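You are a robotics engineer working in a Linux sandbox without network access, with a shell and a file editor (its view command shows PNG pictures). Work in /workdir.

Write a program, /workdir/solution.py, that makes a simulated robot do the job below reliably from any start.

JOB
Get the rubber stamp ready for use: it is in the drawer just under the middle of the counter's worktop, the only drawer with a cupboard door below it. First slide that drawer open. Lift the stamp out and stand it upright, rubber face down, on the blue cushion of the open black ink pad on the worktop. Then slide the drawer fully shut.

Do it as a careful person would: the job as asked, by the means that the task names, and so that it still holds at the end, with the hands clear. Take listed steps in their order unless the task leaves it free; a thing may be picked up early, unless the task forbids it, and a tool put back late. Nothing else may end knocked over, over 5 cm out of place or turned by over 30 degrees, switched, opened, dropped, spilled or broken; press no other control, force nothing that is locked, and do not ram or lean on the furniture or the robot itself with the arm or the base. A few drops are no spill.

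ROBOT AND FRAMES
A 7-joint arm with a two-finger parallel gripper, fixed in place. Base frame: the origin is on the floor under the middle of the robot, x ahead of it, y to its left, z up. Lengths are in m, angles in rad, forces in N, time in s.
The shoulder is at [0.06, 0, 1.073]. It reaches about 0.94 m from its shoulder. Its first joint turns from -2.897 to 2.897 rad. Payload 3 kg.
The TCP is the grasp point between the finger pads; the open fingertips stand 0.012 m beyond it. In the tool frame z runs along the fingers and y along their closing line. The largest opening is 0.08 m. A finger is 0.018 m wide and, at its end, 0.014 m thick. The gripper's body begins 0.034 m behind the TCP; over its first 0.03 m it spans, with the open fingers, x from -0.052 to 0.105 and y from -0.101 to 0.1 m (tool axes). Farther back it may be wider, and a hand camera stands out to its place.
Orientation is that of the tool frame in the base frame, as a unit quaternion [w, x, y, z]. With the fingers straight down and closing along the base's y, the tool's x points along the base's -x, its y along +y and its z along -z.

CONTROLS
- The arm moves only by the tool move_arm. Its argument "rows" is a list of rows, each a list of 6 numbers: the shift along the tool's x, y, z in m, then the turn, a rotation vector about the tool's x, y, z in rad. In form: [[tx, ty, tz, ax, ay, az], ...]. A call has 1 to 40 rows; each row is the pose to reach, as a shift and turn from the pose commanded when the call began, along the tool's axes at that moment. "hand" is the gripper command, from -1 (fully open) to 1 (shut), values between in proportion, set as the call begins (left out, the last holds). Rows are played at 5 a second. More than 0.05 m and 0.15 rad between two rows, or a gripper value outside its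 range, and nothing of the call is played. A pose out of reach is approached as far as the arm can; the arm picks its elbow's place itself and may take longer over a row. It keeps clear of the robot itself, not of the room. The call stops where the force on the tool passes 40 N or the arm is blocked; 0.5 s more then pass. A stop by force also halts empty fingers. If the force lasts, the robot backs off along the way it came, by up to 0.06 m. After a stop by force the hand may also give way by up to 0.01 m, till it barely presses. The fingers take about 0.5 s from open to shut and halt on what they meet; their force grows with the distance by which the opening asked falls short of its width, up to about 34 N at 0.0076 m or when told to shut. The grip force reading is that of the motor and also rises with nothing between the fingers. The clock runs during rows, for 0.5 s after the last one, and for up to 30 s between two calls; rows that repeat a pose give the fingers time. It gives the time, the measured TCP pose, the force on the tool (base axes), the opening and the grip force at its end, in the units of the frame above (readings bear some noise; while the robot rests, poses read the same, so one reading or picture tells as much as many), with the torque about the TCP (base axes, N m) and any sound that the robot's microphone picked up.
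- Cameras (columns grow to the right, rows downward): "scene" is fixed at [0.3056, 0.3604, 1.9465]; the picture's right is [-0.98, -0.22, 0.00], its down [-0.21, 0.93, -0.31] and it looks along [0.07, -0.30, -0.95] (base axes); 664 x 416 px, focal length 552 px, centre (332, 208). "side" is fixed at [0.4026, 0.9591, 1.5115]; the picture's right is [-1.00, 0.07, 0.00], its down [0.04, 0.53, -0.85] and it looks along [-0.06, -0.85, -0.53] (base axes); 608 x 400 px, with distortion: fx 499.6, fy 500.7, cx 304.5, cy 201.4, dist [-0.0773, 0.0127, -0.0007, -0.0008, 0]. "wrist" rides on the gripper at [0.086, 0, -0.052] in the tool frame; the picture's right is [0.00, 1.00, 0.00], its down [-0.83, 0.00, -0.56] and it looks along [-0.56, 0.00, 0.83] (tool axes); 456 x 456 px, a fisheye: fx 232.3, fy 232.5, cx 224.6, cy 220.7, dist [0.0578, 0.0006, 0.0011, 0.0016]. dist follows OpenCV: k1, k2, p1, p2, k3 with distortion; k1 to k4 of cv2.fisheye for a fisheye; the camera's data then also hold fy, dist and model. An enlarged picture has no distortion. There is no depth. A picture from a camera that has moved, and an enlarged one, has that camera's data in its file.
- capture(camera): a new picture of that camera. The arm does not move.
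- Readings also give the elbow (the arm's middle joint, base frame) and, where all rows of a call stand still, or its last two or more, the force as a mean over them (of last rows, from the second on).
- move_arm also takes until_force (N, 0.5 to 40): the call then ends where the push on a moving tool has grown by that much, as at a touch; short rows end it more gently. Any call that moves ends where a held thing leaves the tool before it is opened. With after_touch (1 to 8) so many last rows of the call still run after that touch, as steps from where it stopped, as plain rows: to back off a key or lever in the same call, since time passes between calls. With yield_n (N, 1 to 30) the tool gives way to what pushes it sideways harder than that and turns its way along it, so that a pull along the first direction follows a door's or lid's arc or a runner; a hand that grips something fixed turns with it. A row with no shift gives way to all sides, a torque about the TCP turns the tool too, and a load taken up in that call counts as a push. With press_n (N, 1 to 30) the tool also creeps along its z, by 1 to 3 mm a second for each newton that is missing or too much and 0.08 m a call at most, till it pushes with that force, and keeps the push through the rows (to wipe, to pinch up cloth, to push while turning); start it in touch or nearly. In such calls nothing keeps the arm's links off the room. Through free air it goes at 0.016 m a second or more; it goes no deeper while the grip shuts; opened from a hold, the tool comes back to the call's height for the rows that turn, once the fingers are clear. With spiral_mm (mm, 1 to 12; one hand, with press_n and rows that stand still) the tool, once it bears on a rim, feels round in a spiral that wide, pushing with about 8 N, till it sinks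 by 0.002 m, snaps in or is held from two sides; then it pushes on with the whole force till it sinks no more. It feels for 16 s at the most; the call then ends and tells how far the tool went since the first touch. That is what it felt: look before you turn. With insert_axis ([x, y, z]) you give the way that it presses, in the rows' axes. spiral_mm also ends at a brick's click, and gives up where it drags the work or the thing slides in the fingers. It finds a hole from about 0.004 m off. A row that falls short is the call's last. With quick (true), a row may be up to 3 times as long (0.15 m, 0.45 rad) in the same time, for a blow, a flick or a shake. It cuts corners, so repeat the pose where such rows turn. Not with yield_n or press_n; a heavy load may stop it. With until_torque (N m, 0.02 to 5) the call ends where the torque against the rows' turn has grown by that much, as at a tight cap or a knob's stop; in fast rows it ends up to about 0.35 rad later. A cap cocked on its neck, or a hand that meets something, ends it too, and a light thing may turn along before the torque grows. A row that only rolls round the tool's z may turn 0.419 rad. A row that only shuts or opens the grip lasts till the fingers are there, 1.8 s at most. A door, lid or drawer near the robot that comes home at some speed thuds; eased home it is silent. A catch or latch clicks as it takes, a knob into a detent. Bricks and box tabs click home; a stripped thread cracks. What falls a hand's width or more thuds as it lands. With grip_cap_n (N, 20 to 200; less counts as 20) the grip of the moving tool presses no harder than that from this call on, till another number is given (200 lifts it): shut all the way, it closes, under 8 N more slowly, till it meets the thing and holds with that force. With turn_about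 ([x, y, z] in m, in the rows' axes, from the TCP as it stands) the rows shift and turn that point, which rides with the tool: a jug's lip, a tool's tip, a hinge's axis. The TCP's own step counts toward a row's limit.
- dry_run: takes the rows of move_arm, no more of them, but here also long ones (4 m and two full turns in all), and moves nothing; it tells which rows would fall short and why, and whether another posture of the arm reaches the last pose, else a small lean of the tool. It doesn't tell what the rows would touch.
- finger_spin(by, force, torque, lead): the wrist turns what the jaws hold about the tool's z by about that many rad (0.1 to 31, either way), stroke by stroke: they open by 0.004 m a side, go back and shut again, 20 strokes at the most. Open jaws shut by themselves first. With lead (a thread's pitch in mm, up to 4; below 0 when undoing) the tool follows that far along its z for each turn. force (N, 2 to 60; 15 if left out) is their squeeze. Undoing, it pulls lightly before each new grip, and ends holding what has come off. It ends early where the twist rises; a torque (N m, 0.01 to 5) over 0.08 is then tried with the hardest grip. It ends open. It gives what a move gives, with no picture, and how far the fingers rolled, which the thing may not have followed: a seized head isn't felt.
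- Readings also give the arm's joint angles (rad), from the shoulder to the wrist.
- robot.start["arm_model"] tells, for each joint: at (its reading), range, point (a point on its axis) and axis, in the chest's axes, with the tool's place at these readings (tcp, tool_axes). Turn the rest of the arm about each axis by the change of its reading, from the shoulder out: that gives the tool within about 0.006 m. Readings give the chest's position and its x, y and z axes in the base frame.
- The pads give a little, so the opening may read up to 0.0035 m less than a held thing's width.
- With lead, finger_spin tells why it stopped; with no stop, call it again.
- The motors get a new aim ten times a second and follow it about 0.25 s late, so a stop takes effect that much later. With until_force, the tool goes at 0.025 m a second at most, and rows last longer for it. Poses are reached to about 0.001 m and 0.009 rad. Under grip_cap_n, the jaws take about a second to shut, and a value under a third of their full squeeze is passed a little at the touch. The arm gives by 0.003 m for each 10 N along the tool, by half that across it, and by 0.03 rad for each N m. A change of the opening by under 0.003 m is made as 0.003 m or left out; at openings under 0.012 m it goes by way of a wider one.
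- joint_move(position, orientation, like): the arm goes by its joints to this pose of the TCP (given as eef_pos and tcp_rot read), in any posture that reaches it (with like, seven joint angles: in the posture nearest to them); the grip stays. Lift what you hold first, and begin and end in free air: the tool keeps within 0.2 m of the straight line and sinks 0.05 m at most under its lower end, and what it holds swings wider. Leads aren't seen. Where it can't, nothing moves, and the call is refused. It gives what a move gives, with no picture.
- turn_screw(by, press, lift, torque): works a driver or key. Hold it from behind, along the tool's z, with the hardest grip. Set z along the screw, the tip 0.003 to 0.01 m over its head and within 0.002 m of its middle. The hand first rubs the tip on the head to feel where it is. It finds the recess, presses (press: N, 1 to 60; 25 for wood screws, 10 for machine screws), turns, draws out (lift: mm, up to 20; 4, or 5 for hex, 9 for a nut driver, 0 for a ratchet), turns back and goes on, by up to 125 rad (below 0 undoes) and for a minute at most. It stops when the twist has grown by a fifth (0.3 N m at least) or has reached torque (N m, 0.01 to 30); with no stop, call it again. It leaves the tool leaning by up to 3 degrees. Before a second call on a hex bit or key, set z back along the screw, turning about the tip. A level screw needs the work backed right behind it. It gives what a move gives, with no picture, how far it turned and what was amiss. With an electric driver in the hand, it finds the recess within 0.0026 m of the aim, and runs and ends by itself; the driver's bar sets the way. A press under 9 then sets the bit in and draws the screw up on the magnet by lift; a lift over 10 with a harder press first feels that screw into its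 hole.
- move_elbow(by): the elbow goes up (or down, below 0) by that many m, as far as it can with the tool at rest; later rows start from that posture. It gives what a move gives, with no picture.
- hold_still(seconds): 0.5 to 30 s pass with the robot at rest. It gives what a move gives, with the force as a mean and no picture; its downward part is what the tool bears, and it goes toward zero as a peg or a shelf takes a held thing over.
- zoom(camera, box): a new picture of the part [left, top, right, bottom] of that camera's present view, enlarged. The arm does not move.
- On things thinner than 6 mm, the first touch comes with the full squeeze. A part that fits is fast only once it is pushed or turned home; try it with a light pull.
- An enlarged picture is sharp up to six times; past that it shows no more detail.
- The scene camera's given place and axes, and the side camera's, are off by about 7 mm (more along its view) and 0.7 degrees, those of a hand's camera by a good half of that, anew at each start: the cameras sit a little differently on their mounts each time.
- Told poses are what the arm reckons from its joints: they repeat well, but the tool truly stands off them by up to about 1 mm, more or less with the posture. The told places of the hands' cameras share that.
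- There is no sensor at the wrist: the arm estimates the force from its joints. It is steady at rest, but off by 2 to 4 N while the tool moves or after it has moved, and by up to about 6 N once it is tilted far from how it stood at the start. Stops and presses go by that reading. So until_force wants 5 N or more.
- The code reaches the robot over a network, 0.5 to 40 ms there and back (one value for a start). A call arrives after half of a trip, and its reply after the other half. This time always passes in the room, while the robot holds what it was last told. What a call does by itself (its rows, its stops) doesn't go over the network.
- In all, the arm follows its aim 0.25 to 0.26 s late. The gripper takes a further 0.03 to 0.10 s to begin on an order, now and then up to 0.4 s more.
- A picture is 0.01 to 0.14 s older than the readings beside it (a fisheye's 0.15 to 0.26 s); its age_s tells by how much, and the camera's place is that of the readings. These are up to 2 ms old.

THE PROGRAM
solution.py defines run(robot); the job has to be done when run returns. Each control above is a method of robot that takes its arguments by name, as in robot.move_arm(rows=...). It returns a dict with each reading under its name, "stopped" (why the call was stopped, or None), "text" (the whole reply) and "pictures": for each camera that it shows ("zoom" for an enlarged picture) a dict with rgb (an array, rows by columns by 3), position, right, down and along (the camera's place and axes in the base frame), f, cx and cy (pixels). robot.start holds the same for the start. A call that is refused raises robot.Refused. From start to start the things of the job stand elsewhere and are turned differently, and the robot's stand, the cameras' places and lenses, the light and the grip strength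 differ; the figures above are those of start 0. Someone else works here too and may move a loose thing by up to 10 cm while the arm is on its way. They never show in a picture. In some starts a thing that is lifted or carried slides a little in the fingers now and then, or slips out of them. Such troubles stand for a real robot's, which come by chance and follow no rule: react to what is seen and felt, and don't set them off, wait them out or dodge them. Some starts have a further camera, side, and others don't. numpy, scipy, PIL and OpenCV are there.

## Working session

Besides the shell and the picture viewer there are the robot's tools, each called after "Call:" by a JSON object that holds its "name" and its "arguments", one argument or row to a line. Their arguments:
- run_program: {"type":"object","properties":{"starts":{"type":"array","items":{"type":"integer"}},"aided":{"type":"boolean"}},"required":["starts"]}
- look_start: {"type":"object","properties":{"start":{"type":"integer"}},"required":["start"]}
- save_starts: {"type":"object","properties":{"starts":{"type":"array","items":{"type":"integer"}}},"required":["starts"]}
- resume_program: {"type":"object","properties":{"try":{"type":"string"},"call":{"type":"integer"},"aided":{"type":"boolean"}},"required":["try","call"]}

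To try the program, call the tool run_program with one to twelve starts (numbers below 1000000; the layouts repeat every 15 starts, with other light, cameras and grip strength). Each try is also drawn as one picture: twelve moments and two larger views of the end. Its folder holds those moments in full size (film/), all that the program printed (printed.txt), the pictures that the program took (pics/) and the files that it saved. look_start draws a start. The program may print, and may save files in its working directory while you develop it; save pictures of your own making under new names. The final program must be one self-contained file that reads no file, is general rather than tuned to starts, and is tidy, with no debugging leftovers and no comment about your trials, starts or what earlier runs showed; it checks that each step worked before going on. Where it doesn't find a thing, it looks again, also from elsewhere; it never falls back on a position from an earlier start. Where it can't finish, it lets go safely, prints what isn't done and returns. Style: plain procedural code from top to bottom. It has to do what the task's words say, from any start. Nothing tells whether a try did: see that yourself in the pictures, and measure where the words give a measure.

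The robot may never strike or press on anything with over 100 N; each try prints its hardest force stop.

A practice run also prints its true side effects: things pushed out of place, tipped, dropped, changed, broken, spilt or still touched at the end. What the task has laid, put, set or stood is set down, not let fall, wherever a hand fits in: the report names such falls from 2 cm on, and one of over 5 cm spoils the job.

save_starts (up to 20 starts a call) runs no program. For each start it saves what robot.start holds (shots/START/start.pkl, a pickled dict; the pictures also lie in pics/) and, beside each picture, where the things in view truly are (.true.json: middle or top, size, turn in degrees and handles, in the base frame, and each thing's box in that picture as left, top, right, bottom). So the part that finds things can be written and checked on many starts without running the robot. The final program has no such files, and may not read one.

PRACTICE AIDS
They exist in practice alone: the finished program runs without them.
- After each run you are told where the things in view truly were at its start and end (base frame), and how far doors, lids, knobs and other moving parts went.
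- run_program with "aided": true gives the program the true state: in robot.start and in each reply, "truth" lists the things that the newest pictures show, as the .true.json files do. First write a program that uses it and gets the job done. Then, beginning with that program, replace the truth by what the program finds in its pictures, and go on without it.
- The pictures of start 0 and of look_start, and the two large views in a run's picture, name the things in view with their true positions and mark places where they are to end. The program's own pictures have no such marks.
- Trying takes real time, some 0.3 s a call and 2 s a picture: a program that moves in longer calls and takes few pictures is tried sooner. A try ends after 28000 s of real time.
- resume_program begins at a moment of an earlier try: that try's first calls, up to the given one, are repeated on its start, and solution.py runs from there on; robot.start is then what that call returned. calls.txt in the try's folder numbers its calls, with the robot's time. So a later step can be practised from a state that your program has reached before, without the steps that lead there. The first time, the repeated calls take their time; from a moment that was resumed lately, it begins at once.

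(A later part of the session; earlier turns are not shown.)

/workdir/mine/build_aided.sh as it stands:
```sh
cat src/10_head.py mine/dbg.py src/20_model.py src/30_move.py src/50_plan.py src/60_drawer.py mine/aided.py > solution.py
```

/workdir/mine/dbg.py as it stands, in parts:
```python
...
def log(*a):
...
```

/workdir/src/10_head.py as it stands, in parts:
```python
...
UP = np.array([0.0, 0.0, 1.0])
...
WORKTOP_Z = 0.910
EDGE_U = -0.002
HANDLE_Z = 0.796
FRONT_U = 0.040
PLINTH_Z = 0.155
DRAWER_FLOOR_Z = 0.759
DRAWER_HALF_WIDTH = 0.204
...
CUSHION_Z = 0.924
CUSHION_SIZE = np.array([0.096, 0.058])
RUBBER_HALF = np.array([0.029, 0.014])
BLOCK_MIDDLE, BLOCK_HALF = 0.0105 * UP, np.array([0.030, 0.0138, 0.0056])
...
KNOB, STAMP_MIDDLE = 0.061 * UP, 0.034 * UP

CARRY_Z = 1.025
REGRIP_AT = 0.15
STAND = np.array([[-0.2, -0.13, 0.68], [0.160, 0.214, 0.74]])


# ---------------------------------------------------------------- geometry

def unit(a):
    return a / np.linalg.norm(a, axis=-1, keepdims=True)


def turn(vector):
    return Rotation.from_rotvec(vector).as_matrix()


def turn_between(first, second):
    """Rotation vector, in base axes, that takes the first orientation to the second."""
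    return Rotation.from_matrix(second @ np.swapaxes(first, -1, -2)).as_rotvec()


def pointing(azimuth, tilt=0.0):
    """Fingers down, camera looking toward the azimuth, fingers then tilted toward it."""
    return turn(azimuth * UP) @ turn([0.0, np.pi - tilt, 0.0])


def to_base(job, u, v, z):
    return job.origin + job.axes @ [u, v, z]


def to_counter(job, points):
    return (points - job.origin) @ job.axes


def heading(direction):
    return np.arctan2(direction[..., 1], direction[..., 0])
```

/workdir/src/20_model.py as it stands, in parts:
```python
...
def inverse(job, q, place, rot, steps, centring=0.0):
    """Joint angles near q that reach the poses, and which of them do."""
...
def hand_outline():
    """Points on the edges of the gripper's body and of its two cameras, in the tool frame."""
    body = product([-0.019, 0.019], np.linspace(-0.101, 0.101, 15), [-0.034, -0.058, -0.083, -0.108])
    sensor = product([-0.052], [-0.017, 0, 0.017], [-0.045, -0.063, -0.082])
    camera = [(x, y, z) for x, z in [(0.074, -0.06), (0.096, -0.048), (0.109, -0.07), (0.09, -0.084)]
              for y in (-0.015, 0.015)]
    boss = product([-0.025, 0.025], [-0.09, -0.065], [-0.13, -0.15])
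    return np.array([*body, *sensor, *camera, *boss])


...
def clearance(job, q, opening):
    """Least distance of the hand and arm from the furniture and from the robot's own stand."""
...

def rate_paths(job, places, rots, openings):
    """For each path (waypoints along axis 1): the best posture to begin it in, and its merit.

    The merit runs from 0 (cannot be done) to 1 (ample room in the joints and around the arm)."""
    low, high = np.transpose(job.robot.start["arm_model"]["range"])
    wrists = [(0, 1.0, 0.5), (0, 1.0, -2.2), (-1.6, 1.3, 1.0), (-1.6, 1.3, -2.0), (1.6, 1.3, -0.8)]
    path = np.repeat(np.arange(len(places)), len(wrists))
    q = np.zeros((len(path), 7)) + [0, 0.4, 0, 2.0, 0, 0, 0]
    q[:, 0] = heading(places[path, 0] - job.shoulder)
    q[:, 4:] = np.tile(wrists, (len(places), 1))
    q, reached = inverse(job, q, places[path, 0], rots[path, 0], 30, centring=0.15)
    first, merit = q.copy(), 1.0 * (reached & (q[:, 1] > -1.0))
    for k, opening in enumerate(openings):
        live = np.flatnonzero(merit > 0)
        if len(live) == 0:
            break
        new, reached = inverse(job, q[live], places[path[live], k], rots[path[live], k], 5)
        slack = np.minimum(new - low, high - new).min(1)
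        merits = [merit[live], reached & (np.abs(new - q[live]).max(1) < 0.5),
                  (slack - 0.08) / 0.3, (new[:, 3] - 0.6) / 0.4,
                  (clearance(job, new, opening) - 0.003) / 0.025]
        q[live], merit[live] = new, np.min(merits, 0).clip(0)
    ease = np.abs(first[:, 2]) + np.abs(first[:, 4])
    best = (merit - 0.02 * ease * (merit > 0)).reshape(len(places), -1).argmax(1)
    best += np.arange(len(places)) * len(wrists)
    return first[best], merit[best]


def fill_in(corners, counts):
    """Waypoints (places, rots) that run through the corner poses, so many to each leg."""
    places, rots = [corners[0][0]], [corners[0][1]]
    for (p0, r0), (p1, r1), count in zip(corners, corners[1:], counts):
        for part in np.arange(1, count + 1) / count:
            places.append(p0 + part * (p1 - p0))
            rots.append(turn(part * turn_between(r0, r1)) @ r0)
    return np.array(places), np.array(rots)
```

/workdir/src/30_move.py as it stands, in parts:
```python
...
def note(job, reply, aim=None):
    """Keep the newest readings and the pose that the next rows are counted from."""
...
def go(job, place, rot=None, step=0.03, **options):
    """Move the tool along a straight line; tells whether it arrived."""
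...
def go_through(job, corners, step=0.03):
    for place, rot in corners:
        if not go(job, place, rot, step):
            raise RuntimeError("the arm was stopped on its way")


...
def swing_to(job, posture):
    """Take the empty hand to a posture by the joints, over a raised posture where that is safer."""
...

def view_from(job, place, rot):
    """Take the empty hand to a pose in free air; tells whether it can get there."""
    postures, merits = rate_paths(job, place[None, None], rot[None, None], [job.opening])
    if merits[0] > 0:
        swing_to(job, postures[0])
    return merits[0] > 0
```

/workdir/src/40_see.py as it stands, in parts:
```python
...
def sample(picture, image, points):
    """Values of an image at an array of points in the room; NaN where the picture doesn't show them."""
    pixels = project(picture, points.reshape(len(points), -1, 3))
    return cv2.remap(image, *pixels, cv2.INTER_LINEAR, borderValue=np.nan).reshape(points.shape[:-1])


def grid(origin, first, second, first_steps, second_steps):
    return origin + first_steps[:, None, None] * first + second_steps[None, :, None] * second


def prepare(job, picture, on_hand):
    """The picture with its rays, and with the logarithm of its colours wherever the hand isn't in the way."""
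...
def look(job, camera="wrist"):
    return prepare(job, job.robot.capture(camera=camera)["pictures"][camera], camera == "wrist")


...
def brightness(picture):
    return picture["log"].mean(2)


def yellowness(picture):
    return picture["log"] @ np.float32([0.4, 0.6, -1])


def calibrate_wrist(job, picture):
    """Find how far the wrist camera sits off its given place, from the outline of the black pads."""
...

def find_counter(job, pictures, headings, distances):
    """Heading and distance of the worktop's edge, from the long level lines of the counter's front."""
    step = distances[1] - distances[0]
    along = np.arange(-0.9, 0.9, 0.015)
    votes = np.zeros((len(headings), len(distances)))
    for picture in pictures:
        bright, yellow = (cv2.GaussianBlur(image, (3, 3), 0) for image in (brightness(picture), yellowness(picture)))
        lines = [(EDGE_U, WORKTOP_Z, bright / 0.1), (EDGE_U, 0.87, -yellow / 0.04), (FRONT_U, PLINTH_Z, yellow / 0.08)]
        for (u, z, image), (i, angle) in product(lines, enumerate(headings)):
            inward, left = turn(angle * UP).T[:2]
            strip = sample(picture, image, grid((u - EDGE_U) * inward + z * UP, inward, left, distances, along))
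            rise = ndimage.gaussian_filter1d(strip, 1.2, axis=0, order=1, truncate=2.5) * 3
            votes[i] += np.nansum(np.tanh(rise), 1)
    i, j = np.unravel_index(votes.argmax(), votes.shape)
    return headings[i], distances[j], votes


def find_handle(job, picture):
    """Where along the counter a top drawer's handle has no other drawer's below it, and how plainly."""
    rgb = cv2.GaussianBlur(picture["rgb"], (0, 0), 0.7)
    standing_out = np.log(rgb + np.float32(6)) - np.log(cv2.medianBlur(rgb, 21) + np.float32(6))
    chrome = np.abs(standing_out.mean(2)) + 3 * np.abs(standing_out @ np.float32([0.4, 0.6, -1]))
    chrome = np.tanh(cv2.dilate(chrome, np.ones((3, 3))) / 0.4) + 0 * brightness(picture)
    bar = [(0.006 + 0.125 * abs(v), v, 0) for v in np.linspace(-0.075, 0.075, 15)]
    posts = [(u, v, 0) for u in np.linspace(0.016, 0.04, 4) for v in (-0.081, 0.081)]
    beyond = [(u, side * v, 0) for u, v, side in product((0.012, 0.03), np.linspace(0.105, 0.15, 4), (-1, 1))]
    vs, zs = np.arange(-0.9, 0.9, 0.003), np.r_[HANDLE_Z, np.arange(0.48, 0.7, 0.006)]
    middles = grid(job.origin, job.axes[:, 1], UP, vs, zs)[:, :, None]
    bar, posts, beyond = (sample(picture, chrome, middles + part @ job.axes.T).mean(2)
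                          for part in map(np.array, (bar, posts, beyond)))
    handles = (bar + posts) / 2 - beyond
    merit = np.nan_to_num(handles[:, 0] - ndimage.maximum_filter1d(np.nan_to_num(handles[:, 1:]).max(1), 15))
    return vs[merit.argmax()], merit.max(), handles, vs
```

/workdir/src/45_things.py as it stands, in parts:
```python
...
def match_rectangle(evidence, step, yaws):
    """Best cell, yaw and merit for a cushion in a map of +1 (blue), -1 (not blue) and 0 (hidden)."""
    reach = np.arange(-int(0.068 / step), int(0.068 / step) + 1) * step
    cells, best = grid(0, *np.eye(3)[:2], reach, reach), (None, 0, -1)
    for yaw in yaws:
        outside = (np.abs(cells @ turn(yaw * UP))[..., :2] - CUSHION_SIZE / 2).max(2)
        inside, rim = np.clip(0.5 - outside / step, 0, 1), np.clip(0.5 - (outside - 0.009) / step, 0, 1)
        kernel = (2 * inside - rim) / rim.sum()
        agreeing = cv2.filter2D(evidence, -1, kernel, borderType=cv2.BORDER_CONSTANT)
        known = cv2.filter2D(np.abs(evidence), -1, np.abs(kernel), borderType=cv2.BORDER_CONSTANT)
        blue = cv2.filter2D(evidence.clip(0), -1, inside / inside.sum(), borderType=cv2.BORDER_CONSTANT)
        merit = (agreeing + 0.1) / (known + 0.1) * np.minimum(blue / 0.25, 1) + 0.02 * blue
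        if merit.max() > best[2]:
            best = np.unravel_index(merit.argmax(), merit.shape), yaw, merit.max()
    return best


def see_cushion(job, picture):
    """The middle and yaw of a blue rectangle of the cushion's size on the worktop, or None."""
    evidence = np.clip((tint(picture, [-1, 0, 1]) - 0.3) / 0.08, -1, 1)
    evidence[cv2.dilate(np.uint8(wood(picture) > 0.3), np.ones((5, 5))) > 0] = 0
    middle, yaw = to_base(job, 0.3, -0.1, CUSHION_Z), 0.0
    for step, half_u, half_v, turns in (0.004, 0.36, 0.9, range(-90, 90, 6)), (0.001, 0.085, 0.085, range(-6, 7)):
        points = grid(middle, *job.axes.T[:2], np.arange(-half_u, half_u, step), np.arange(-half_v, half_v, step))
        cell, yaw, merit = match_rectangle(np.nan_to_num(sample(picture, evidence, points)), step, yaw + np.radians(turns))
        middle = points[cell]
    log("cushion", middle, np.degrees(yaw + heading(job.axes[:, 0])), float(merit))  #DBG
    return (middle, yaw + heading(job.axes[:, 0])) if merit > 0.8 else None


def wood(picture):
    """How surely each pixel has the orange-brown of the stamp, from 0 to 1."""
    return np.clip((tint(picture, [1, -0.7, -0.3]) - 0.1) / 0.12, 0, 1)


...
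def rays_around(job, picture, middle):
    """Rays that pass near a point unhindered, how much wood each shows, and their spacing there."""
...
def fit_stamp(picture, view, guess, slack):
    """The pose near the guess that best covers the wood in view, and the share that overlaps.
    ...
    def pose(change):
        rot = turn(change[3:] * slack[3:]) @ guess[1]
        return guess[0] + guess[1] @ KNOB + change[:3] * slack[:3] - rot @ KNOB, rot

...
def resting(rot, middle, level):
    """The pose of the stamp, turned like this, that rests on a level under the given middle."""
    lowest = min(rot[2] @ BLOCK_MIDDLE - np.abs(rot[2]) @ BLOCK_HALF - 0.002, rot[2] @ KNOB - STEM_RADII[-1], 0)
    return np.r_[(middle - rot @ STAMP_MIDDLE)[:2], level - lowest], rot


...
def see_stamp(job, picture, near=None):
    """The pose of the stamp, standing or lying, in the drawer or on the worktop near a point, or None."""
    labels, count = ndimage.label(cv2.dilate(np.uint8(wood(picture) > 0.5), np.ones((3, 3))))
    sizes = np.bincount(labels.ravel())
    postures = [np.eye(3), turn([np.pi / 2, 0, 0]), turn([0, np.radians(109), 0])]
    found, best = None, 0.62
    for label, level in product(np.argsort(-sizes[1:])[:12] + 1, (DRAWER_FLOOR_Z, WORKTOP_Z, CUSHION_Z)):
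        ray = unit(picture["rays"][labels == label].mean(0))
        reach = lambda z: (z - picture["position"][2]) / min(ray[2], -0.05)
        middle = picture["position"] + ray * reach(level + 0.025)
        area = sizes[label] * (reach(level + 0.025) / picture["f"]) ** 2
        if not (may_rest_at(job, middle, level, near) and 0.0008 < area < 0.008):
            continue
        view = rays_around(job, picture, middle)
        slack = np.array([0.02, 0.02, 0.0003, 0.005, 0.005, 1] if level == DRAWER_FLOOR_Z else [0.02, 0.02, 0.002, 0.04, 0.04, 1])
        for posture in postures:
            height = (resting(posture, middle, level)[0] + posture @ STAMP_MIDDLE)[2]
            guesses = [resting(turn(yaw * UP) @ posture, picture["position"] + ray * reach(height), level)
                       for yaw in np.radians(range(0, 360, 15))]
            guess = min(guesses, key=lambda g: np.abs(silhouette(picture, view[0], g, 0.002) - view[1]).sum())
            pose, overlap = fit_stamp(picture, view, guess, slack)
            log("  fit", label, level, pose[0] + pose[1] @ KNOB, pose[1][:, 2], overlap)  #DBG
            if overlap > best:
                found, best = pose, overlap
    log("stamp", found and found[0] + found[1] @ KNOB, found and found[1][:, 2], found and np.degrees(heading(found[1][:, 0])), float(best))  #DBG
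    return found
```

View /workdir/mine/a.png

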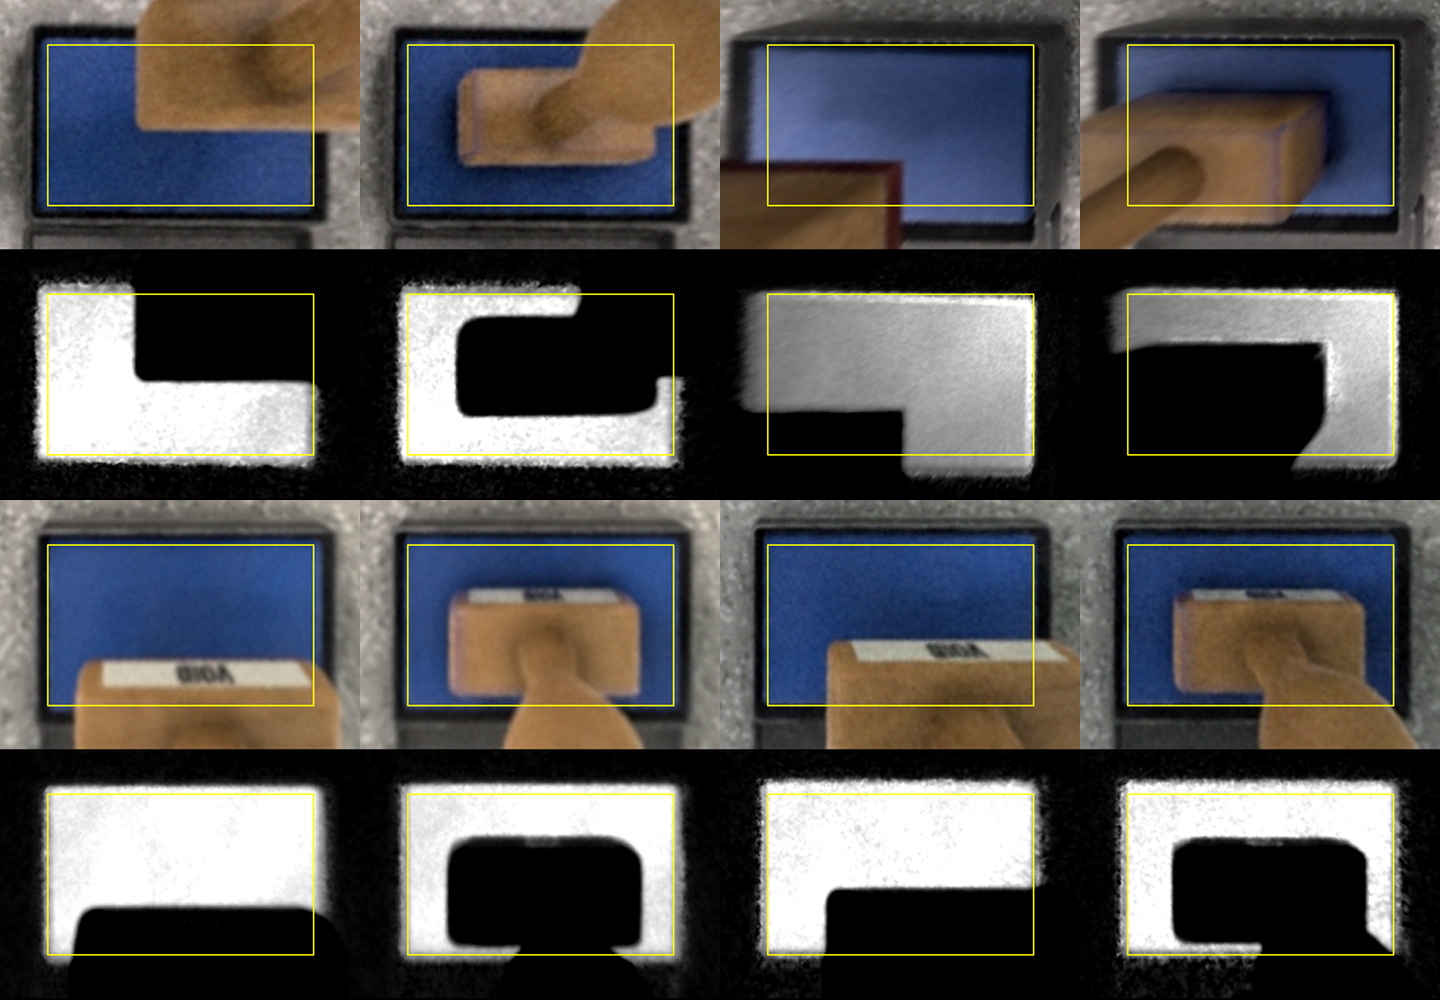

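```bash
cd /workdir && python3 - <<'E'
s=open('src/10_head.py').read()
s=s.replace("CUSHION_SIZE = np.array([0.096, 0.058])","CUSHION_SIZE = np.array([0.102, 0.064])")
s=s.replace("CARRY_Z = 1.025\n","CARRY_Z = 1.025\nRESTING_U = -0.16\n")
s=s.replace('''

# ---------------------------------------------------------------- geometry
''','''

class Setback(Exception):
    """A step didn't work out."""


# ---------------------------------------------------------------- geometry
''')
open('src/10_head.py','w').write(s)

s=open('src/45_things.py').read()
s=s.replace('''    evidence[cv2.dilate(np.uint8(wood(picture) > 0.3), np.ones((5, 5))) > 0] = 0
''','''    covered = cv2.dilate(np.uint8(wood(picture) > 0.5), np.ones((5, 5)))
    for outline in cv2.findContours(covered, cv2.RETR_EXTERNAL, cv2.CHAIN_APPROX_SIMPLE)[0]:
        cv2.fillConvexPoly(covered, cv2.convexHull(outline), 1)
    evidence[(covered > 0) & (evidence < 0)] = 0
''')
s=s.replace("int(0.068 / step)","int(0.074 / step)").replace("if merit > 0.8 else None","if merit > 0.82 else None")
s=s.replace("found, best = None, 0.62","found, best = None, 0.7")
open('src/45_things.py','w').write(s)

s=open('src/20_model.py').read()
s=s.replace("return np.array([*body, *sensor, *camera, *boss])","fingers = [(0, side * y, z) for side in (-1, 1) for y, z in [(0.044, -0.008), (0.056, -0.025)]]\n    return np.array([*body, *sensor, *camera, *boss, *fingers])")
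s=s.replace("gripper's body and of its two cameras","gripper's body, cameras and open fingers")
a=s.index("def rate_paths"); b=s.index("def fill_in")
s=s[:a]+'''def follow(job, q, places, rots, openings):
    """The merit of each path (waypoints along axis 1) when it is begun in the posture q.

    The merit runs from 0 (cannot be done) to 1 (ample room in the joints and around the arm)."""
    low, high = np.transpose(job.robot.start["arm_model"]["range"])
    q, merit = q.copy(), np.ones(len(q))
    for k, opening in enumerate(np.broadcast_to(openings, places.shape[1])):
        live = np.flatnonzero(merit > 0)
        if len(live) == 0:
            break
        new, reached = inverse(job, q[live], places[live, k], rots[live, k], 5)
        slack = np.minimum(new - low, high - new).min(1)
        merits = [merit[live], reached & (np.abs(new - q[live]).max(1) < 0.5),
                  (slack - 0.08) / 0.3, (new[:, 3] - 0.6) / 0.4,
                  (clearance(job, new, opening) - 0.003) / 0.025]
        q[live], merit[live] = new, np.min(merits, 0).clip(0)
    return merit


def rate_paths(job, places, rots, openings):
    """For each path, the best posture to begin it in, and its merit."""
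    wrists = [(0, 1.0, 0.5), (0, 1.0, -2.2), (-1.6, 1.3, 1.0), (-1.6, 1.3, -2.0), (1.6, 1.3, -0.8)]
    path = np.repeat(np.arange(len(places)), len(wrists))
    q = np.zeros((len(path), 7)) + [0, 0.4, 0, 2.0, 0, 0, 0]
    q[:, 0] = heading(places[path, 0] - job.shoulder)
    q[:, 4:] = np.tile(wrists, (len(places), 1))
    q, reached = inverse(job, q, places[path, 0], rots[path, 0], 30, centring=0.15)
    merit, live = np.zeros(len(q)), reached & (q[:, 1] > -1.0)
    merit[live] = follow(job, q[live], places[path[live]], rots[path[live]], openings)
    ease = np.abs(q[:, 2]) + np.abs(q[:, 4])
    best = (merit * (1 - 0.02 * ease)).reshape(len(places), -1).argmax(1)
    best += np.arange(len(places)) * len(wrists)
    return q[best], merit[best]


'''+s[b:]
open('src/20_model.py','w').write(s)

s=open('src/30_move.py').read()
s=s.replace("RuntimeError","Setback")
s=s.replace('''            raise Setback("the arm was stopped on its way")


def set_jaws''','''            raise Setback(job.reading["stopped"] or "the arm fell short of a pose")


def set_jaws''')
s=s.replace('''            raise Setback("the arm was stopped on its way")''','''            raise Setback(reply["stopped"])''')
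a=s.index("def view_from")
s=s[:a]+'''def view_from(job, poses):
    """Take the empty hand to the first of these poses that it reaches with room to spare, if any."""
    places, rots = (np.array(part)[:, None] for part in zip(*poses))
    postures, merits = rate_paths(job, places, rots, job.opening)
    if merits.max() > 0.3:
        swing_to(job, postures[np.argmax(merits > 0.3)])
    return merits.max() > 0.3


'''
open('src/30_move.py','w').write(s)
s=open('src/60_drawer.py').read()
s=s.replace("RuntimeError","Setback")
open('src/60_drawer.py','w').write(s)

s=open('src/40_see.py').read()
a=s.index("def find_counter"); b=s.index("def find_handle")
s=s[:a]+'''def strongest_edge(pictures, headings, distances):
    """Heading and distance of the worktop's edge that best fit the long level lines of the counter."""
    width = max(1.2, 0.003 / (distances[1] - distances[0]))
    along = np.arange(-1.0, 1.0, 0.01)
    votes = np.zeros((len(headings), len(distances)))
    for picture in pictures:
        bright, yellow = (cv2.GaussianBlur(image, (3, 3), 0) for image in (brightness(picture), yellowness(picture)))
        lines = [(EDGE_U, WORKTOP_Z, bright / 0.1), (EDGE_U, 0.87, -yellow / 0.04), (FRONT_U, PLINTH_Z, yellow / 0.16)]
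        for (u, z, image), (i, angle) in product(lines, enumerate(headings)):
            inward, left, _ = turn(angle * UP).T
            strip = sample(picture, image, grid((u - EDGE_U) * inward + z * UP, inward, left, distances, along))
            rise = 2.5 * width * ndimage.gaussian_filter1d(strip, width, axis=0, order=1, truncate=2.5)
            votes[i] += np.nansum(np.tanh(rise), 1)
    i, j = np.unravel_index(votes.argmax(), votes.shape)
    return headings[i], distances[j]


def place_counter(job, pictures, near):
    """Set the counter's frame on the worktop's edge, abreast of a point; the last picture has the last word."""
    angle, distance = strongest_edge(pictures, np.radians(np.arange(-180, 180, 1.5)), np.arange(0.2, 1.0, 0.008))
    angle, distance = strongest_edge(pictures[-1:], angle + np.radians(np.arange(-2.5, 2.5, 0.1)),
                                     distance + np.arange(-0.03, 0.03, 0.001))
    job.axes = turn(angle * UP)
    job.origin = job.axes @ [distance - EDGE_U, near @ job.axes[:, 1], 0]


'''+s[b:]
s=s.replace("def find_handle","def see_handle").replace("    return vs[merit.argmax()], merit.max(), handles, vs",'''    log("handle", vs[merit.argmax()], float(merit.max()), float(merit[np.abs(vs - vs[merit.argmax()]) > 0.1].max()))  #DBG
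    return vs[merit.argmax()] if merit.max() > 0.17 else None''')
s=s.replace("no other drawer's below it, and how plainly.","no other drawer's below it, or None.")
s+='''

def find_drawer(job):
    """Look at the counter's front from place to place, till the handle is seen twice at one spot."""
    pictures = [prepare(job, picture, camera == "wrist") for camera, picture in job.robot.start["pictures"].items()]
    place_counter(job, pictures, job.pose[0])
    sidesteps, seen = [0.25, -0.5, 0.75, -1.0, 0.5, 0.0], False
    while sidesteps:
        stances = [(u, v + side * shift, tilt) for shift, side, (u, v, tilt) in product(
            (0, 0.1, 0.2, 0.3), (1, -1), [(-0.25, 0, 0.65), (-0.18, 0, 0.55)])]
        view_from(job, [(to_base(job, u, v, 1.07), job.axes @ pointing(0, tilt)) for u, v, tilt in stances])
        pictures.append(look(job))
        place_counter(job, pictures, job.origin)
        v = see_handle(job, pictures[-1])
        confirmed = seen and v is not None and abs(v) < 0.02
        sidestep = sidesteps.pop(0) if seen or v is None else 0.0
        job.origin = to_base(job, 0, sidestep if v is None else v, 0)
        log("counter", job.origin, np.degrees(heading(job.axes[:, 0])))  #DBG
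        if confirmed:
            return
        seen = v is not None
    raise Setback("the drawer's handle is nowhere to be seen")


'''
open('src/40_see.py','w').write(s)
E
cat > src/50_plan.py <<'E'
# ---------------------------------------------------------------- planning the stamp's moves

def upright(stamp):
    return stamp[1][2, 2] > 0.95


def way_down(job, place, rot):
    """Corner poses from carrying height down to a pose, keeping off the worktop's edge."""
    near = place - 0.04 * rot[:, 2]
    u, v, z = to_counter(job, near)
    if place[2] < WORKTOP_Z:
        u = min(u, EDGE_U - 0.09)
    return [(to_base(job, u, v, max(z, CARRY_Z)), rot), (near, rot), (place, rot)]


def way_across(job, start, end):
    """Corner poses of a carry that stays over the drawer and the worktop."""
    (u0, v0, _), (u1, v1, _) = to_counter(job, start[0]), to_counter(job, end[0])
    gate = (start[0] + end[0]) / 2
    if (u0 < EDGE_U + 0.04) != (u1 < EDGE_U + 0.04) and max(abs(v0), abs(v1)) > DRAWER_HALF_WIDTH:
        gate = to_base(job, EDGE_U + 0.06, np.clip((v0 + v1) / 2, -0.12, 0.12), gate[2])
    return [(gate, turn(turn_between(start[1], end[1]) / 2) @ start[1]), end]


def grip_pose(stamp, grasp):
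    return stamp[0] + stamp[1] @ grasp.place, stamp[1] @ grasp.rot


def grasp_between(stamp, tool, width):
    """A grasp is the tool's pose in the stamp's frame, with the width between the fingers."""
    return SimpleNamespace(place=(tool[0] - stamp[0]) @ stamp[1], rot=stamp[1].T @ tool[1], width=width)


def grasps_on(job, stamp):
    """Grasps on the knob and, if the stamp lies, across the ends of its block, each with a cost."""
    place, rot = stamp
    knob = place + rot @ KNOB
    if upright(stamp):
        holds = [(knob, job.axes @ turn(yaw * UP)[:, 1], 0.03, 0) for yaw in np.radians(range(0, 180, 15))]
        tilts = 0, 20, 35, 45, 52, -20, -35, -50, -65
    else:
        ends = [place + rot @ (BLOCK_MIDDLE + [x, 0, 0]) for x in (-0.022, 0.022)]
        holds = [(knob, unit(np.cross(rot[:, 2], UP)), 0.03, 0)]
        holds += [(end, rot[:, 2], 0.017, 0.2) for end in ends if end[2] > knob[2] - 0.004]
        tilts = 0, 15, 25, 33, -20, -38, -45, -52
    for (point, closing, width, cost), side, tilt in product(holds, (1, -1), tilts):
        down = unit(closing * closing[2] - UP)
        tool = np.column_stack([np.cross(side * closing, down), side * closing, down]) @ turn([0, -np.radians(tilt), 0])
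        yield grasp_between(stamp, (point + 0.002 * (UP - tool[:, 2]), tool), width), cost


def awkwardness(tool):
    """A hand that points down, or leans with its camera low, sees best what it holds."""
    return 0.3 * np.arccos(-tool[2, 2].clip(-1, 1)) + 0.1 * (tool[2, 0] > 0.1)


def plan_move(job, stamp, targets):
    """The best way to take the stamp to one of the target poses with a single grasp, or None."""
    options = []
    for (grasp, cost), target in product(grasps_on(job, stamp), targets):
        pick, put = grip_pose(stamp, grasp), grip_pose(target, grasp)
        if put[1][2, 2] > -0.2 or abs(put[1][2, 1]) > 0.4:
            continue
        down, lower = way_down(job, *pick), way_down(job, *put)
        corners = down + down[1::-1] + way_across(job, down[0], lower[0]) + lower[1:]
        cost += awkwardness(put[1]) + 0.05 * np.linalg.norm(turn_between(pick[1], put[1]))
        options.append((grasp, target, cost, *fill_in(corners, [4, 1, 1, 4, 6, 6, 2, 1])))
    if not options:
        return None
    grasps, ends, costs, places, rots = zip(*options)
    postures, merits = rate_paths(job, np.array(places), np.array(rots), job.opening)
    best = np.argmax(np.where(merits > 0, merits - costs, -9))
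    if merits[best] == 0:
        return None
    return SimpleNamespace(grasp=grasps[best], target=ends[best], posture=postures[best],
                           worth=merits[best] - costs[best])


def cushion_targets(cushion):
    place, yaw = cushion
    return [(place, turn((yaw + half) * UP)) for half in (0, np.pi)]


def drawer_targets(job, rot, step):
    """The stamp at rest in the open part of the drawer, turned from rot by steps of so many degrees."""
    middle = to_base(job, RESTING_U, 0, 0)
    return [resting(turn(yaw * UP) @ rot, middle, DRAWER_FLOOR_Z) for yaw in np.radians(range(0, 360, step))]


def next_move(job, stamp, cushion):
    """Straight to the cushion where that is easy; else to a better stand in the drawer first."""
    direct = plan_move(job, stamp, cushion_targets(cushion))
    at_rest = upright(stamp) and np.linalg.norm(stamp[0] - to_base(job, RESTING_U, 0, DRAWER_FLOOR_Z)) < 0.05
    if direct and (direct.worth > 0.4 or at_rest or stamp[0][2] > WORKTOP_Z - 0.01):
        return direct
    if at_rest:
        raise Setback("the cushion is out of reach")
    stands = drawer_targets(job, np.eye(3), 60 if upright(stamp) else 15)
    move = plan_move(job, stamp, stands) or direct
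    if not upright(stamp) and (move is None or move.worth < -0.1):
        easy = [pose for pose in drawer_targets(job, stamp[1], 45)
                if (later := plan_move(job, pose, stands)) and later.worth > (move.worth + 0.1 if move else -9)]
        move = plan_move(job, stamp, easy) or move
    if move is None:
        raise Setback("the stamp is out of reach")
    return move


E
cat > src/70_stamp.py <<'E'
# ---------------------------------------------------------------- moving the stamp

def search(job, see, spots):
    """Look for a thing with the cameras as they are, then from over one spot of the counter after another."""
    for spot in [None, *spots]:
        if spot is not None:
            u, v = spot
            stances = product((0, 0.1, 0.2), (0, 0.7, -0.7, 1.5, -1.5))
            if not view_from(job, [(to_base(job, u - back, v, 1.1), job.axes @ pointing(yaw, 0.1 + back))
                                   for back, yaw in stances]):
                continue
        found = see()
        if found:
            return found
    return None


def spot_cushion(job):
    """The cushion as the wrist camera sees it, or failing that, one of the fixed cameras."""
    for camera in ["wrist", *(name for name in job.robot.start["pictures"] if name != "wrist")]:
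        cushion = see_cushion(job, look(job, camera))
        if cushion:
            return cushion
    return None


def find_stamp(job):
    spots = [(-0.2, 0), (-0.28, 0), (-0.12, 0.1), (-0.12, -0.1)]
    if job.stamp_near is not None:
        spots.insert(0, to_counter(job, job.stamp_near)[:2])
    stamp = search(job, lambda: see_stamp(job, look(job), job.stamp_near), spots)
    if stamp is None:
        raise Setback("the stamp is nowhere to be seen")
    return stamp


def find_cushion(job):
    cushion = search(job, lambda: spot_cushion(job), [(0.15, -0.3), (0.15, 0), (0.15, -0.55), (0.15, 0.3)])
    if cushion is None:
        raise Setback("the ink pad is nowhere to be seen")
    return cushion


def apart(first, second):
    """Distance and angle between two poses."""
    return np.linalg.norm(first[0] - second[0]), np.linalg.norm(turn_between(first[1], second[1]))


def like(stamp, other):
    """The stamp's pose or its twin, half a turn about its stem, whichever is nearer to the other."""
    twins = [(stamp[0], stamp[1] @ turn(half * UP)) for half in (0, np.pi)]
    return min(twins, key=lambda twin: apart(twin, other)[1])


def pick_up(job, stamp, move):
    """Grasp the stamp as planned, looking twice on the way down, and lift it."""
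    set_jaws(job, move.grasp.width + 0.03 * (1 if move.grasp.width > 0.02 else 0.65))
    swing_to(job, move.posture)
    planned, tool = stamp, grip_pose(stamp, move.grasp)
    for stage in 0, 1:
        seen = see_stamp(job, look(job), job.stamp_near)
        if seen is None and stage == 1:
            raise Setback("the stamp isn't under the hand")
        stamp = like(seen or stamp, stamp)
        shift, twist = apart(stamp, planned)
        if shift > 0.03 or twist > 0.4:
            raise Setback("the stamp has moved")
        place, rot = grip_pose(stamp, move.grasp)
        down = way_down(job, place, tool[1] if upright(stamp) else rot)
        go_through(job, down[stage:2], 0.03)
    if not go(job, *down[2], step=0.005, until_force=8):
        raise Setback("the hand met something on its way to the stamp")
    if abs(set_jaws(job, 0) - move.grasp.width) > 0.005:
        raise Setback("the fingers missed the stamp")
    job.grasp = grasp_between(stamp, job.pose, move.grasp.width)
    truth_log(job, "gripped")  #DBG
    go_through(job, down[1::-1], 0.02)


def check_grasp(job, picture):
    """See how the stamp sits in the fingers now."""
    rot = job.pose[1] @ job.grasp.rot.T
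    guess = job.pose[0] - rot @ job.grasp.place, rot
    view = rays_around(job, picture, guess[0] + rot @ STAMP_MIDDLE)
    stamp, overlap = fit_stamp(picture, view, guess, np.array([0.003, 0.003, 0.003, 0.08, 0.08, 0.15]))
    log("inhand", apart(stamp, guess), overlap)  #DBG
    if overlap > 0.7:
        job.grasp = grasp_between(stamp, job.pose, job.grasp.width)


def carry(job, targets):
    """Carry the held stamp to just over the target that the arm reaches best, and give that target."""
    ways = []
    for target in targets:
        place, rot = grip_pose(target, job.grasp)
        lower = way_down(job, place, rot)
        risen = np.r_[job.pose[0][:2], max(job.pose[0][2], CARRY_Z)], job.pose[1]
        ways.append([job.pose, risen, *way_across(job, risen, lower[0]), (place + 0.02 * UP, rot), (place, rot)])
    places, rots = map(np.array, zip(*(fill_in(way, [3, 6, 6, 4, 1]) for way in ways)))
    merits = follow(job, np.tile(job.reading["joint angles"], (len(ways), 1)), places, rots, job.opening)
    log("carry", merits)  #DBG
    if merits.max() == 0:
        return None
    go_through(job, ways[merits.argmax()][1:-1], 0.02)
    return targets[merits.argmax()]


def hover_over_cushion(job, target):
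    """Bring the held stamp over the cushion, wherever that is by now; None if it can't be done."""
    for _ in range(4):
        target = carry(job, [target, (target[0], turn(np.pi * UP) @ target[1])])
        if target is None:
            return None
        picture = look(job)
        check_grasp(job, picture)
        cushion = see_cushion(job, picture)
        if cushion is None:
            go_through(job, [(job.pose[0] + 0.08 * UP, job.pose[1])])
        seen = cushion or spot_cushion(job)
        if seen is None:
            return None
        target = like(cushion_targets(seen)[0], target)
        shift, twist = apart(grip_pose(target, job.grasp), job.pose)
        if cushion and shift < 0.035 and twist < 0.35:
            return target
    return None


def set_down(job, target):
    """Lower the held stamp till it bears on its support, let it go and draw back."""
    place, rot = grip_pose(target, job.grasp)
    go_through(job, [(place + 0.012 * UP, rot)], 0.005)
    go(job, place - 0.008 * UP, step=0.001, until_force=6)
    if job.reading["finger_gap"] < job.grasp.width / 2:
        raise Setback("the stamp slipped out")
    log("setdown", job.pose[0] - place)  #DBG
    truth_log(job, "down")  #DBG
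    let_go(job)


def let_go(job):
    """Open the fingers and take the hand up to carrying height."""
    narrow = job.reading["finger_gap"] < 0.024 and job.pose[0][2] < CARRY_Z - 0.02
    set_jaws(job, max(job.reading["finger_gap"], 0.036 if narrow else 0.06))
    if job.grasp:
        job.stamp_near, job.grasp = job.pose[0], None
    if job.pose[0][2] < CARRY_Z - 0.005:
        go_through(job, way_down(job, *job.pose)[1::-1], 0.02)


def free_hand(job):
    """After a setback: set down what is still held, where there is something to bear it, and let go."""
    if job.grasp and job.reading["finger_gap"] > job.grasp.width / 2:
        rot = job.pose[1] @ job.grasp.rot.T
        target = carry(job, drawer_targets(job, rot, 45))
        if target:
            return set_down(job, target)
        go(job, np.r_[job.pose[0][:2], DRAWER_FLOOR_Z + 0.018], step=0.003, until_force=6)
    let_go(job)


def stands_on(stamp, cushion):
    """Whether the stamp is upright with the whole of its rubber face on the cushion."""
    corners = [stamp[0] + stamp[1] @ [x, y, 0] for x, y in np.array(list(product((-1, 1), repeat=2))) * RUBBER_HALF]
    over = np.abs((corners - cushion[0]) @ turn(cushion[1] * UP))
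    log("stands", over.max(0), stamp[1][2, 2])  #DBG
    return upright(stamp) and (over < [*(CUSHION_SIZE / 2 - 0.006), 0.016]).all()


def stamp_to_cushion(job):
    """Move the stamp, grasp by grasp, till it is seen to stand on the cushion."""
    for _ in range(10):
        stamp = find_stamp(job)
        job.stamp_near = stamp[0]
        cushion = find_cushion(job)
        truth_log(job, "round", stamp, cushion)  #DBG
        if stands_on(stamp, cushion):
            return
        move = next_move(job, stamp, cushion)
        log("MOVE", to_counter(job, move.target[0]), move.target[1][2, 2], move.worth, move.grasp.width, move.posture)  #DBG
        try:
            pick_up(job, stamp, move)
            if move.target[0][2] > WORKTOP_Z:
                target = hover_over_cushion(job, move.target)
            else:
                target = carry(job, [move.target])
                check_grasp(job, look(job))
            if target is None:
                raise Setback("there is no way to the place for the stamp")
            set_down(job, target)
        except Setback as setback:
            print(f"Trying again: {setback}")
            free_hand(job)
    raise Setback("the stamp keeps going astray")


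E
cat > src/90_run.py <<'E'
# ---------------------------------------------------------------- the job

def run(robot):
    job = SimpleNamespace(robot=robot, opening=0.0, bar_z=HANDLE_Z, camera_shift=np.zeros(3), grasp=None, stamp_near=None)
    job.shoulder = np.array(robot.start["chest position"]) + robot.start["arm_model"]["point"][0]
    note(job, robot.start)
    calibrate_wrist(job, robot.start["pictures"]["wrist"])
    steps = [("find the drawer", find_drawer), ("open the drawer", open_drawer),
             ("stand the stamp on the cushion", stamp_to_cushion), ("shut the drawer", shut_drawer)]
    for i, (_, step) in enumerate(steps):
        try:
            step(job)
            truth_log(job, _)  #DBG
        except (Setback, robot.Refused) as setback:
            print(f"Stopped: {setback}. Not done: {', '.join(name for name, _ in steps[i:])}.")
            return
    print("The stamp stands on the cushion and the drawer is shut.")
E
cat >> mine/dbg.py <<'E'

def truth_log(job, tag, stamp=None, cushion=None):
    st = job.robot.start
    if "truth" not in st: return
    if tag == "find the drawer":
        d = [t for t in st["truth"] if "drawer" in t["name"] and "axis" in t][0]
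        log("TRUE counter", 1000 * to_counter(job, np.array(d["handles"][0]))[:2], np.degrees(heading(-np.array(d["axis"]) @ job.axes)))
    if tag in ("round", "gripped", "down"):
        for t in job.robot.capture(camera="wrist")["truth"]:
            if "stamp" in t["name"]:
                log("TRUE", tag, t["centre"], t["handles"], t["yaw"], t["tilt"], t["size"], "knob in tool", 1000 * (t["handles"][0] - job.pose[0]) @ job.pose[1])
            if "pad" in t["name"] and "top" in t:
                log("TRUE pad", t["top"], t["yaw"], cushion)

E
cat > mine/build.sh <<'E'
cat src/10_head.py mine/dbg.py src/[2-9]*.py > solution.py
E
sh mine/build.sh; python3 -c "import solution"; python3 mine/t_stamp.py runs/013_start0 runs/013_start7 runs/013_start2 runs/013_start3 | cut -c1-130 | sed 's/iou.*|//' | grep -v "pad 0.0"
```

```text
runs/013_start0 [-0.005  0.001  0.001]
  first     pad 0.95 [-1. -1.] -1
  carried   pad 1.00 [ 1. -1.] -1
  over      pad 1.00 [1. 1.] -1
  left      pad 1.00 [1. 0.] -1
runs/013_start7 [-0.003  0.005 -0.001]
  carried   pad 1.00 [3. 2.] -1
  over      pad 1.00 [1. 0.] 0
  left      pad 1.01 [1. 1.] 0
runs/013_start2 [-0.005  0.003  0.007]
  first     pad 0.68 
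  carried   pad 1.01 [1. 1.] 0
  over      pad 1.00 [-1.  1.] 0
  left      pad 0.98 [0. 1.] 0
runs/013_start3 [-0.007 -0.003  0.007]
  first     pad 0.85 [ 3. -5.] -1
  hover     pad 0.27 
  carried   pad 1.01 [0. 2.] -1
  over      pad 1.00 [0. 1.] -1
  left      pad 1.00 [0. 2.] -1
```

Call:
{"name": "run_program", "arguments": {
  "starts": [6,8,9],
  "aided": true
}}

```text
start 6: the program ran to its end; ended at 92 s after 62 calls; force stops 0; side effects: stamp on the floor; picture: runs/014_start6/film.png
truly, at the start (base frame, m): left counter cupboard drawer middle [0.876, 0.297, 0.779], slid to 0.0 (shut 0.0, open 0.475); ink pad top [0.688, -0.177, 0.924], turned -53.0 degrees
truly, at the end (base frame, m): left counter cupboard drawer middle [0.412, 0.297, 0.779], slid to 0.4638 (shut 0.0, open 0.475); rubber stamp middle [0.537, -0.018, 0.039], turned 179.0 degrees; ink pad top [0.688, -0.177, 0.924], turned -53.0 degrees; kitchen scale tare button middle [0.742, 0.195, 0.929], slid to -0.0 (shut 0.0, open 0.002); kitchen scale middle [0.828, 0.25, 0.919], turned -90.0 degrees; ink pad middle [0.717, -0.155, 0.918], turned -53.0 degrees
truly, parts that move: left counter cupboard drawer slides from 0 (shut) to 475 (open) mm: 0 at the start, 0 to 463.8 on the way, 463.8 at the end; kitchen scale tare button slides from 0 (shut) to 2 (open) mm: -0 at the start, -0 to -0 on the way, -0 at the end; left counter cupboard door turns from 0 (shut) to 94 (open) degrees: 0 at the start, 0 to 0 on the way, 0 at the end
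Trying again: stopped in row 11: the held thing left the tool; the commanded pose is now the measured one
Stopped: the stamp is nowhere to be seen. Not done: stand the stamp on the cushion, shut the drawer.

start 8: the program ran to its end; ended at 118 s after 68 calls; force stops 0; side effects: none; picture: runs/014_start8/film.png
truly, at the start (base frame, m): left counter cupboard drawer middle [0.826, 0.447, 0.779], slid to 0.0 (shut 0.0, open 0.475); ink pad top [0.866, 0.205, 0.924], turned 71.0 degrees
truly, at the end (base frame, m): left counter cupboard drawer middle [0.826, 0.447, 0.779], slid to -0.0 (shut 0.0, open 0.475); rubber stamp middle [0.865, 0.206, 0.963], turned -106.0 degrees; ink pad top [0.866, 0.205, 0.924], turned 71.0 degrees; kitchen scale tare button middle [0.692, 0.345, 0.929], slid to -0.0 (shut 0.0, open 0.002); kitchen scale middle [0.778, 0.4, 0.919], turned -90.0 degrees; scoop middle [0.728, 0.73, 0.931], turned -90.0 degrees; ink pad middle [0.832, 0.217, 0.918], turned 71.0 degrees
truly, parts that move: left counter cupboard drawer slides from 0 (shut) to 475 (open) mm: 0 at the start, 0 to 454 on the way, -0 at the end; kitchen scale tare button slides from 0 (shut) to 2 (open) mm: -0 at the start, -0 to -0 on the way, -0 at the end; left counter cupboard door turns from 0 (shut) to 94 (open) degrees: 0 at the start, 0 to 0 on the way, 0 at the end
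The stamp stands on the cushion and the drawer is shut.

start 9: the program ran to its end; ended at 145 s after 92 calls; force stops 0; side effects: none; picture: runs/014_start9/film.png
truly, at the start (base frame, m): left counter cupboard drawer middle [0.55, 0.759, 0.779], slid to 0.0 (shut 0.0, open 0.475); ink pad top [0.672, 0.421, 0.924], turned 174.0 degrees; ink pad middle [0.669, 0.385, 0.918], turned 174.0 degrees
truly, at the end (base frame, m): left counter cupboard drawer middle [0.259, 0.468, 0.779], slid to 0.4118 (shut 0.0, open 0.475); rubber stamp middle [0.671, 0.418, 0.963], turned -9.0 degrees; ink pad top [0.673, 0.421, 0.924], turned 174.0 degrees; ink pad middle [0.669, 0.385, 0.918], turned 174.0 degrees; kitchen scale tare button middle [0.528, 0.592, 0.929], slid to -0.0 (shut 0.0, open 0.002); stock card middle [0.909, 0.556, 0.911], turned -45.0 degrees; coin middle [0.868, 0.232, 0.911], turned -35.0 degrees; kitchen scale middle [0.55, 0.692, 0.919], turned -45.0 degrees; coin middle [0.946, 0.267, 0.911], turned -135.0 degrees; coin middle [0.925, 0.204, 0.911], turned -85.0 degrees
truly, parts that move: left counter cupboard drawer slides from 0 (shut) to 475 (open) mm: 0 at the start, 0 to 434 on the way, 411.8 at the end; kitchen scale tare button slides from 0 (shut) to 2 (open) mm: -0 at the start, -0 to -0 on the way, -0 at the end; left counter cupboard door turns from 0 (shut) to 94 (open) degrees: 0 at the start, 0 to 0 on the way, 0 at the end
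Stopped: no clear way for the arm. Not done: shut the drawer.
```

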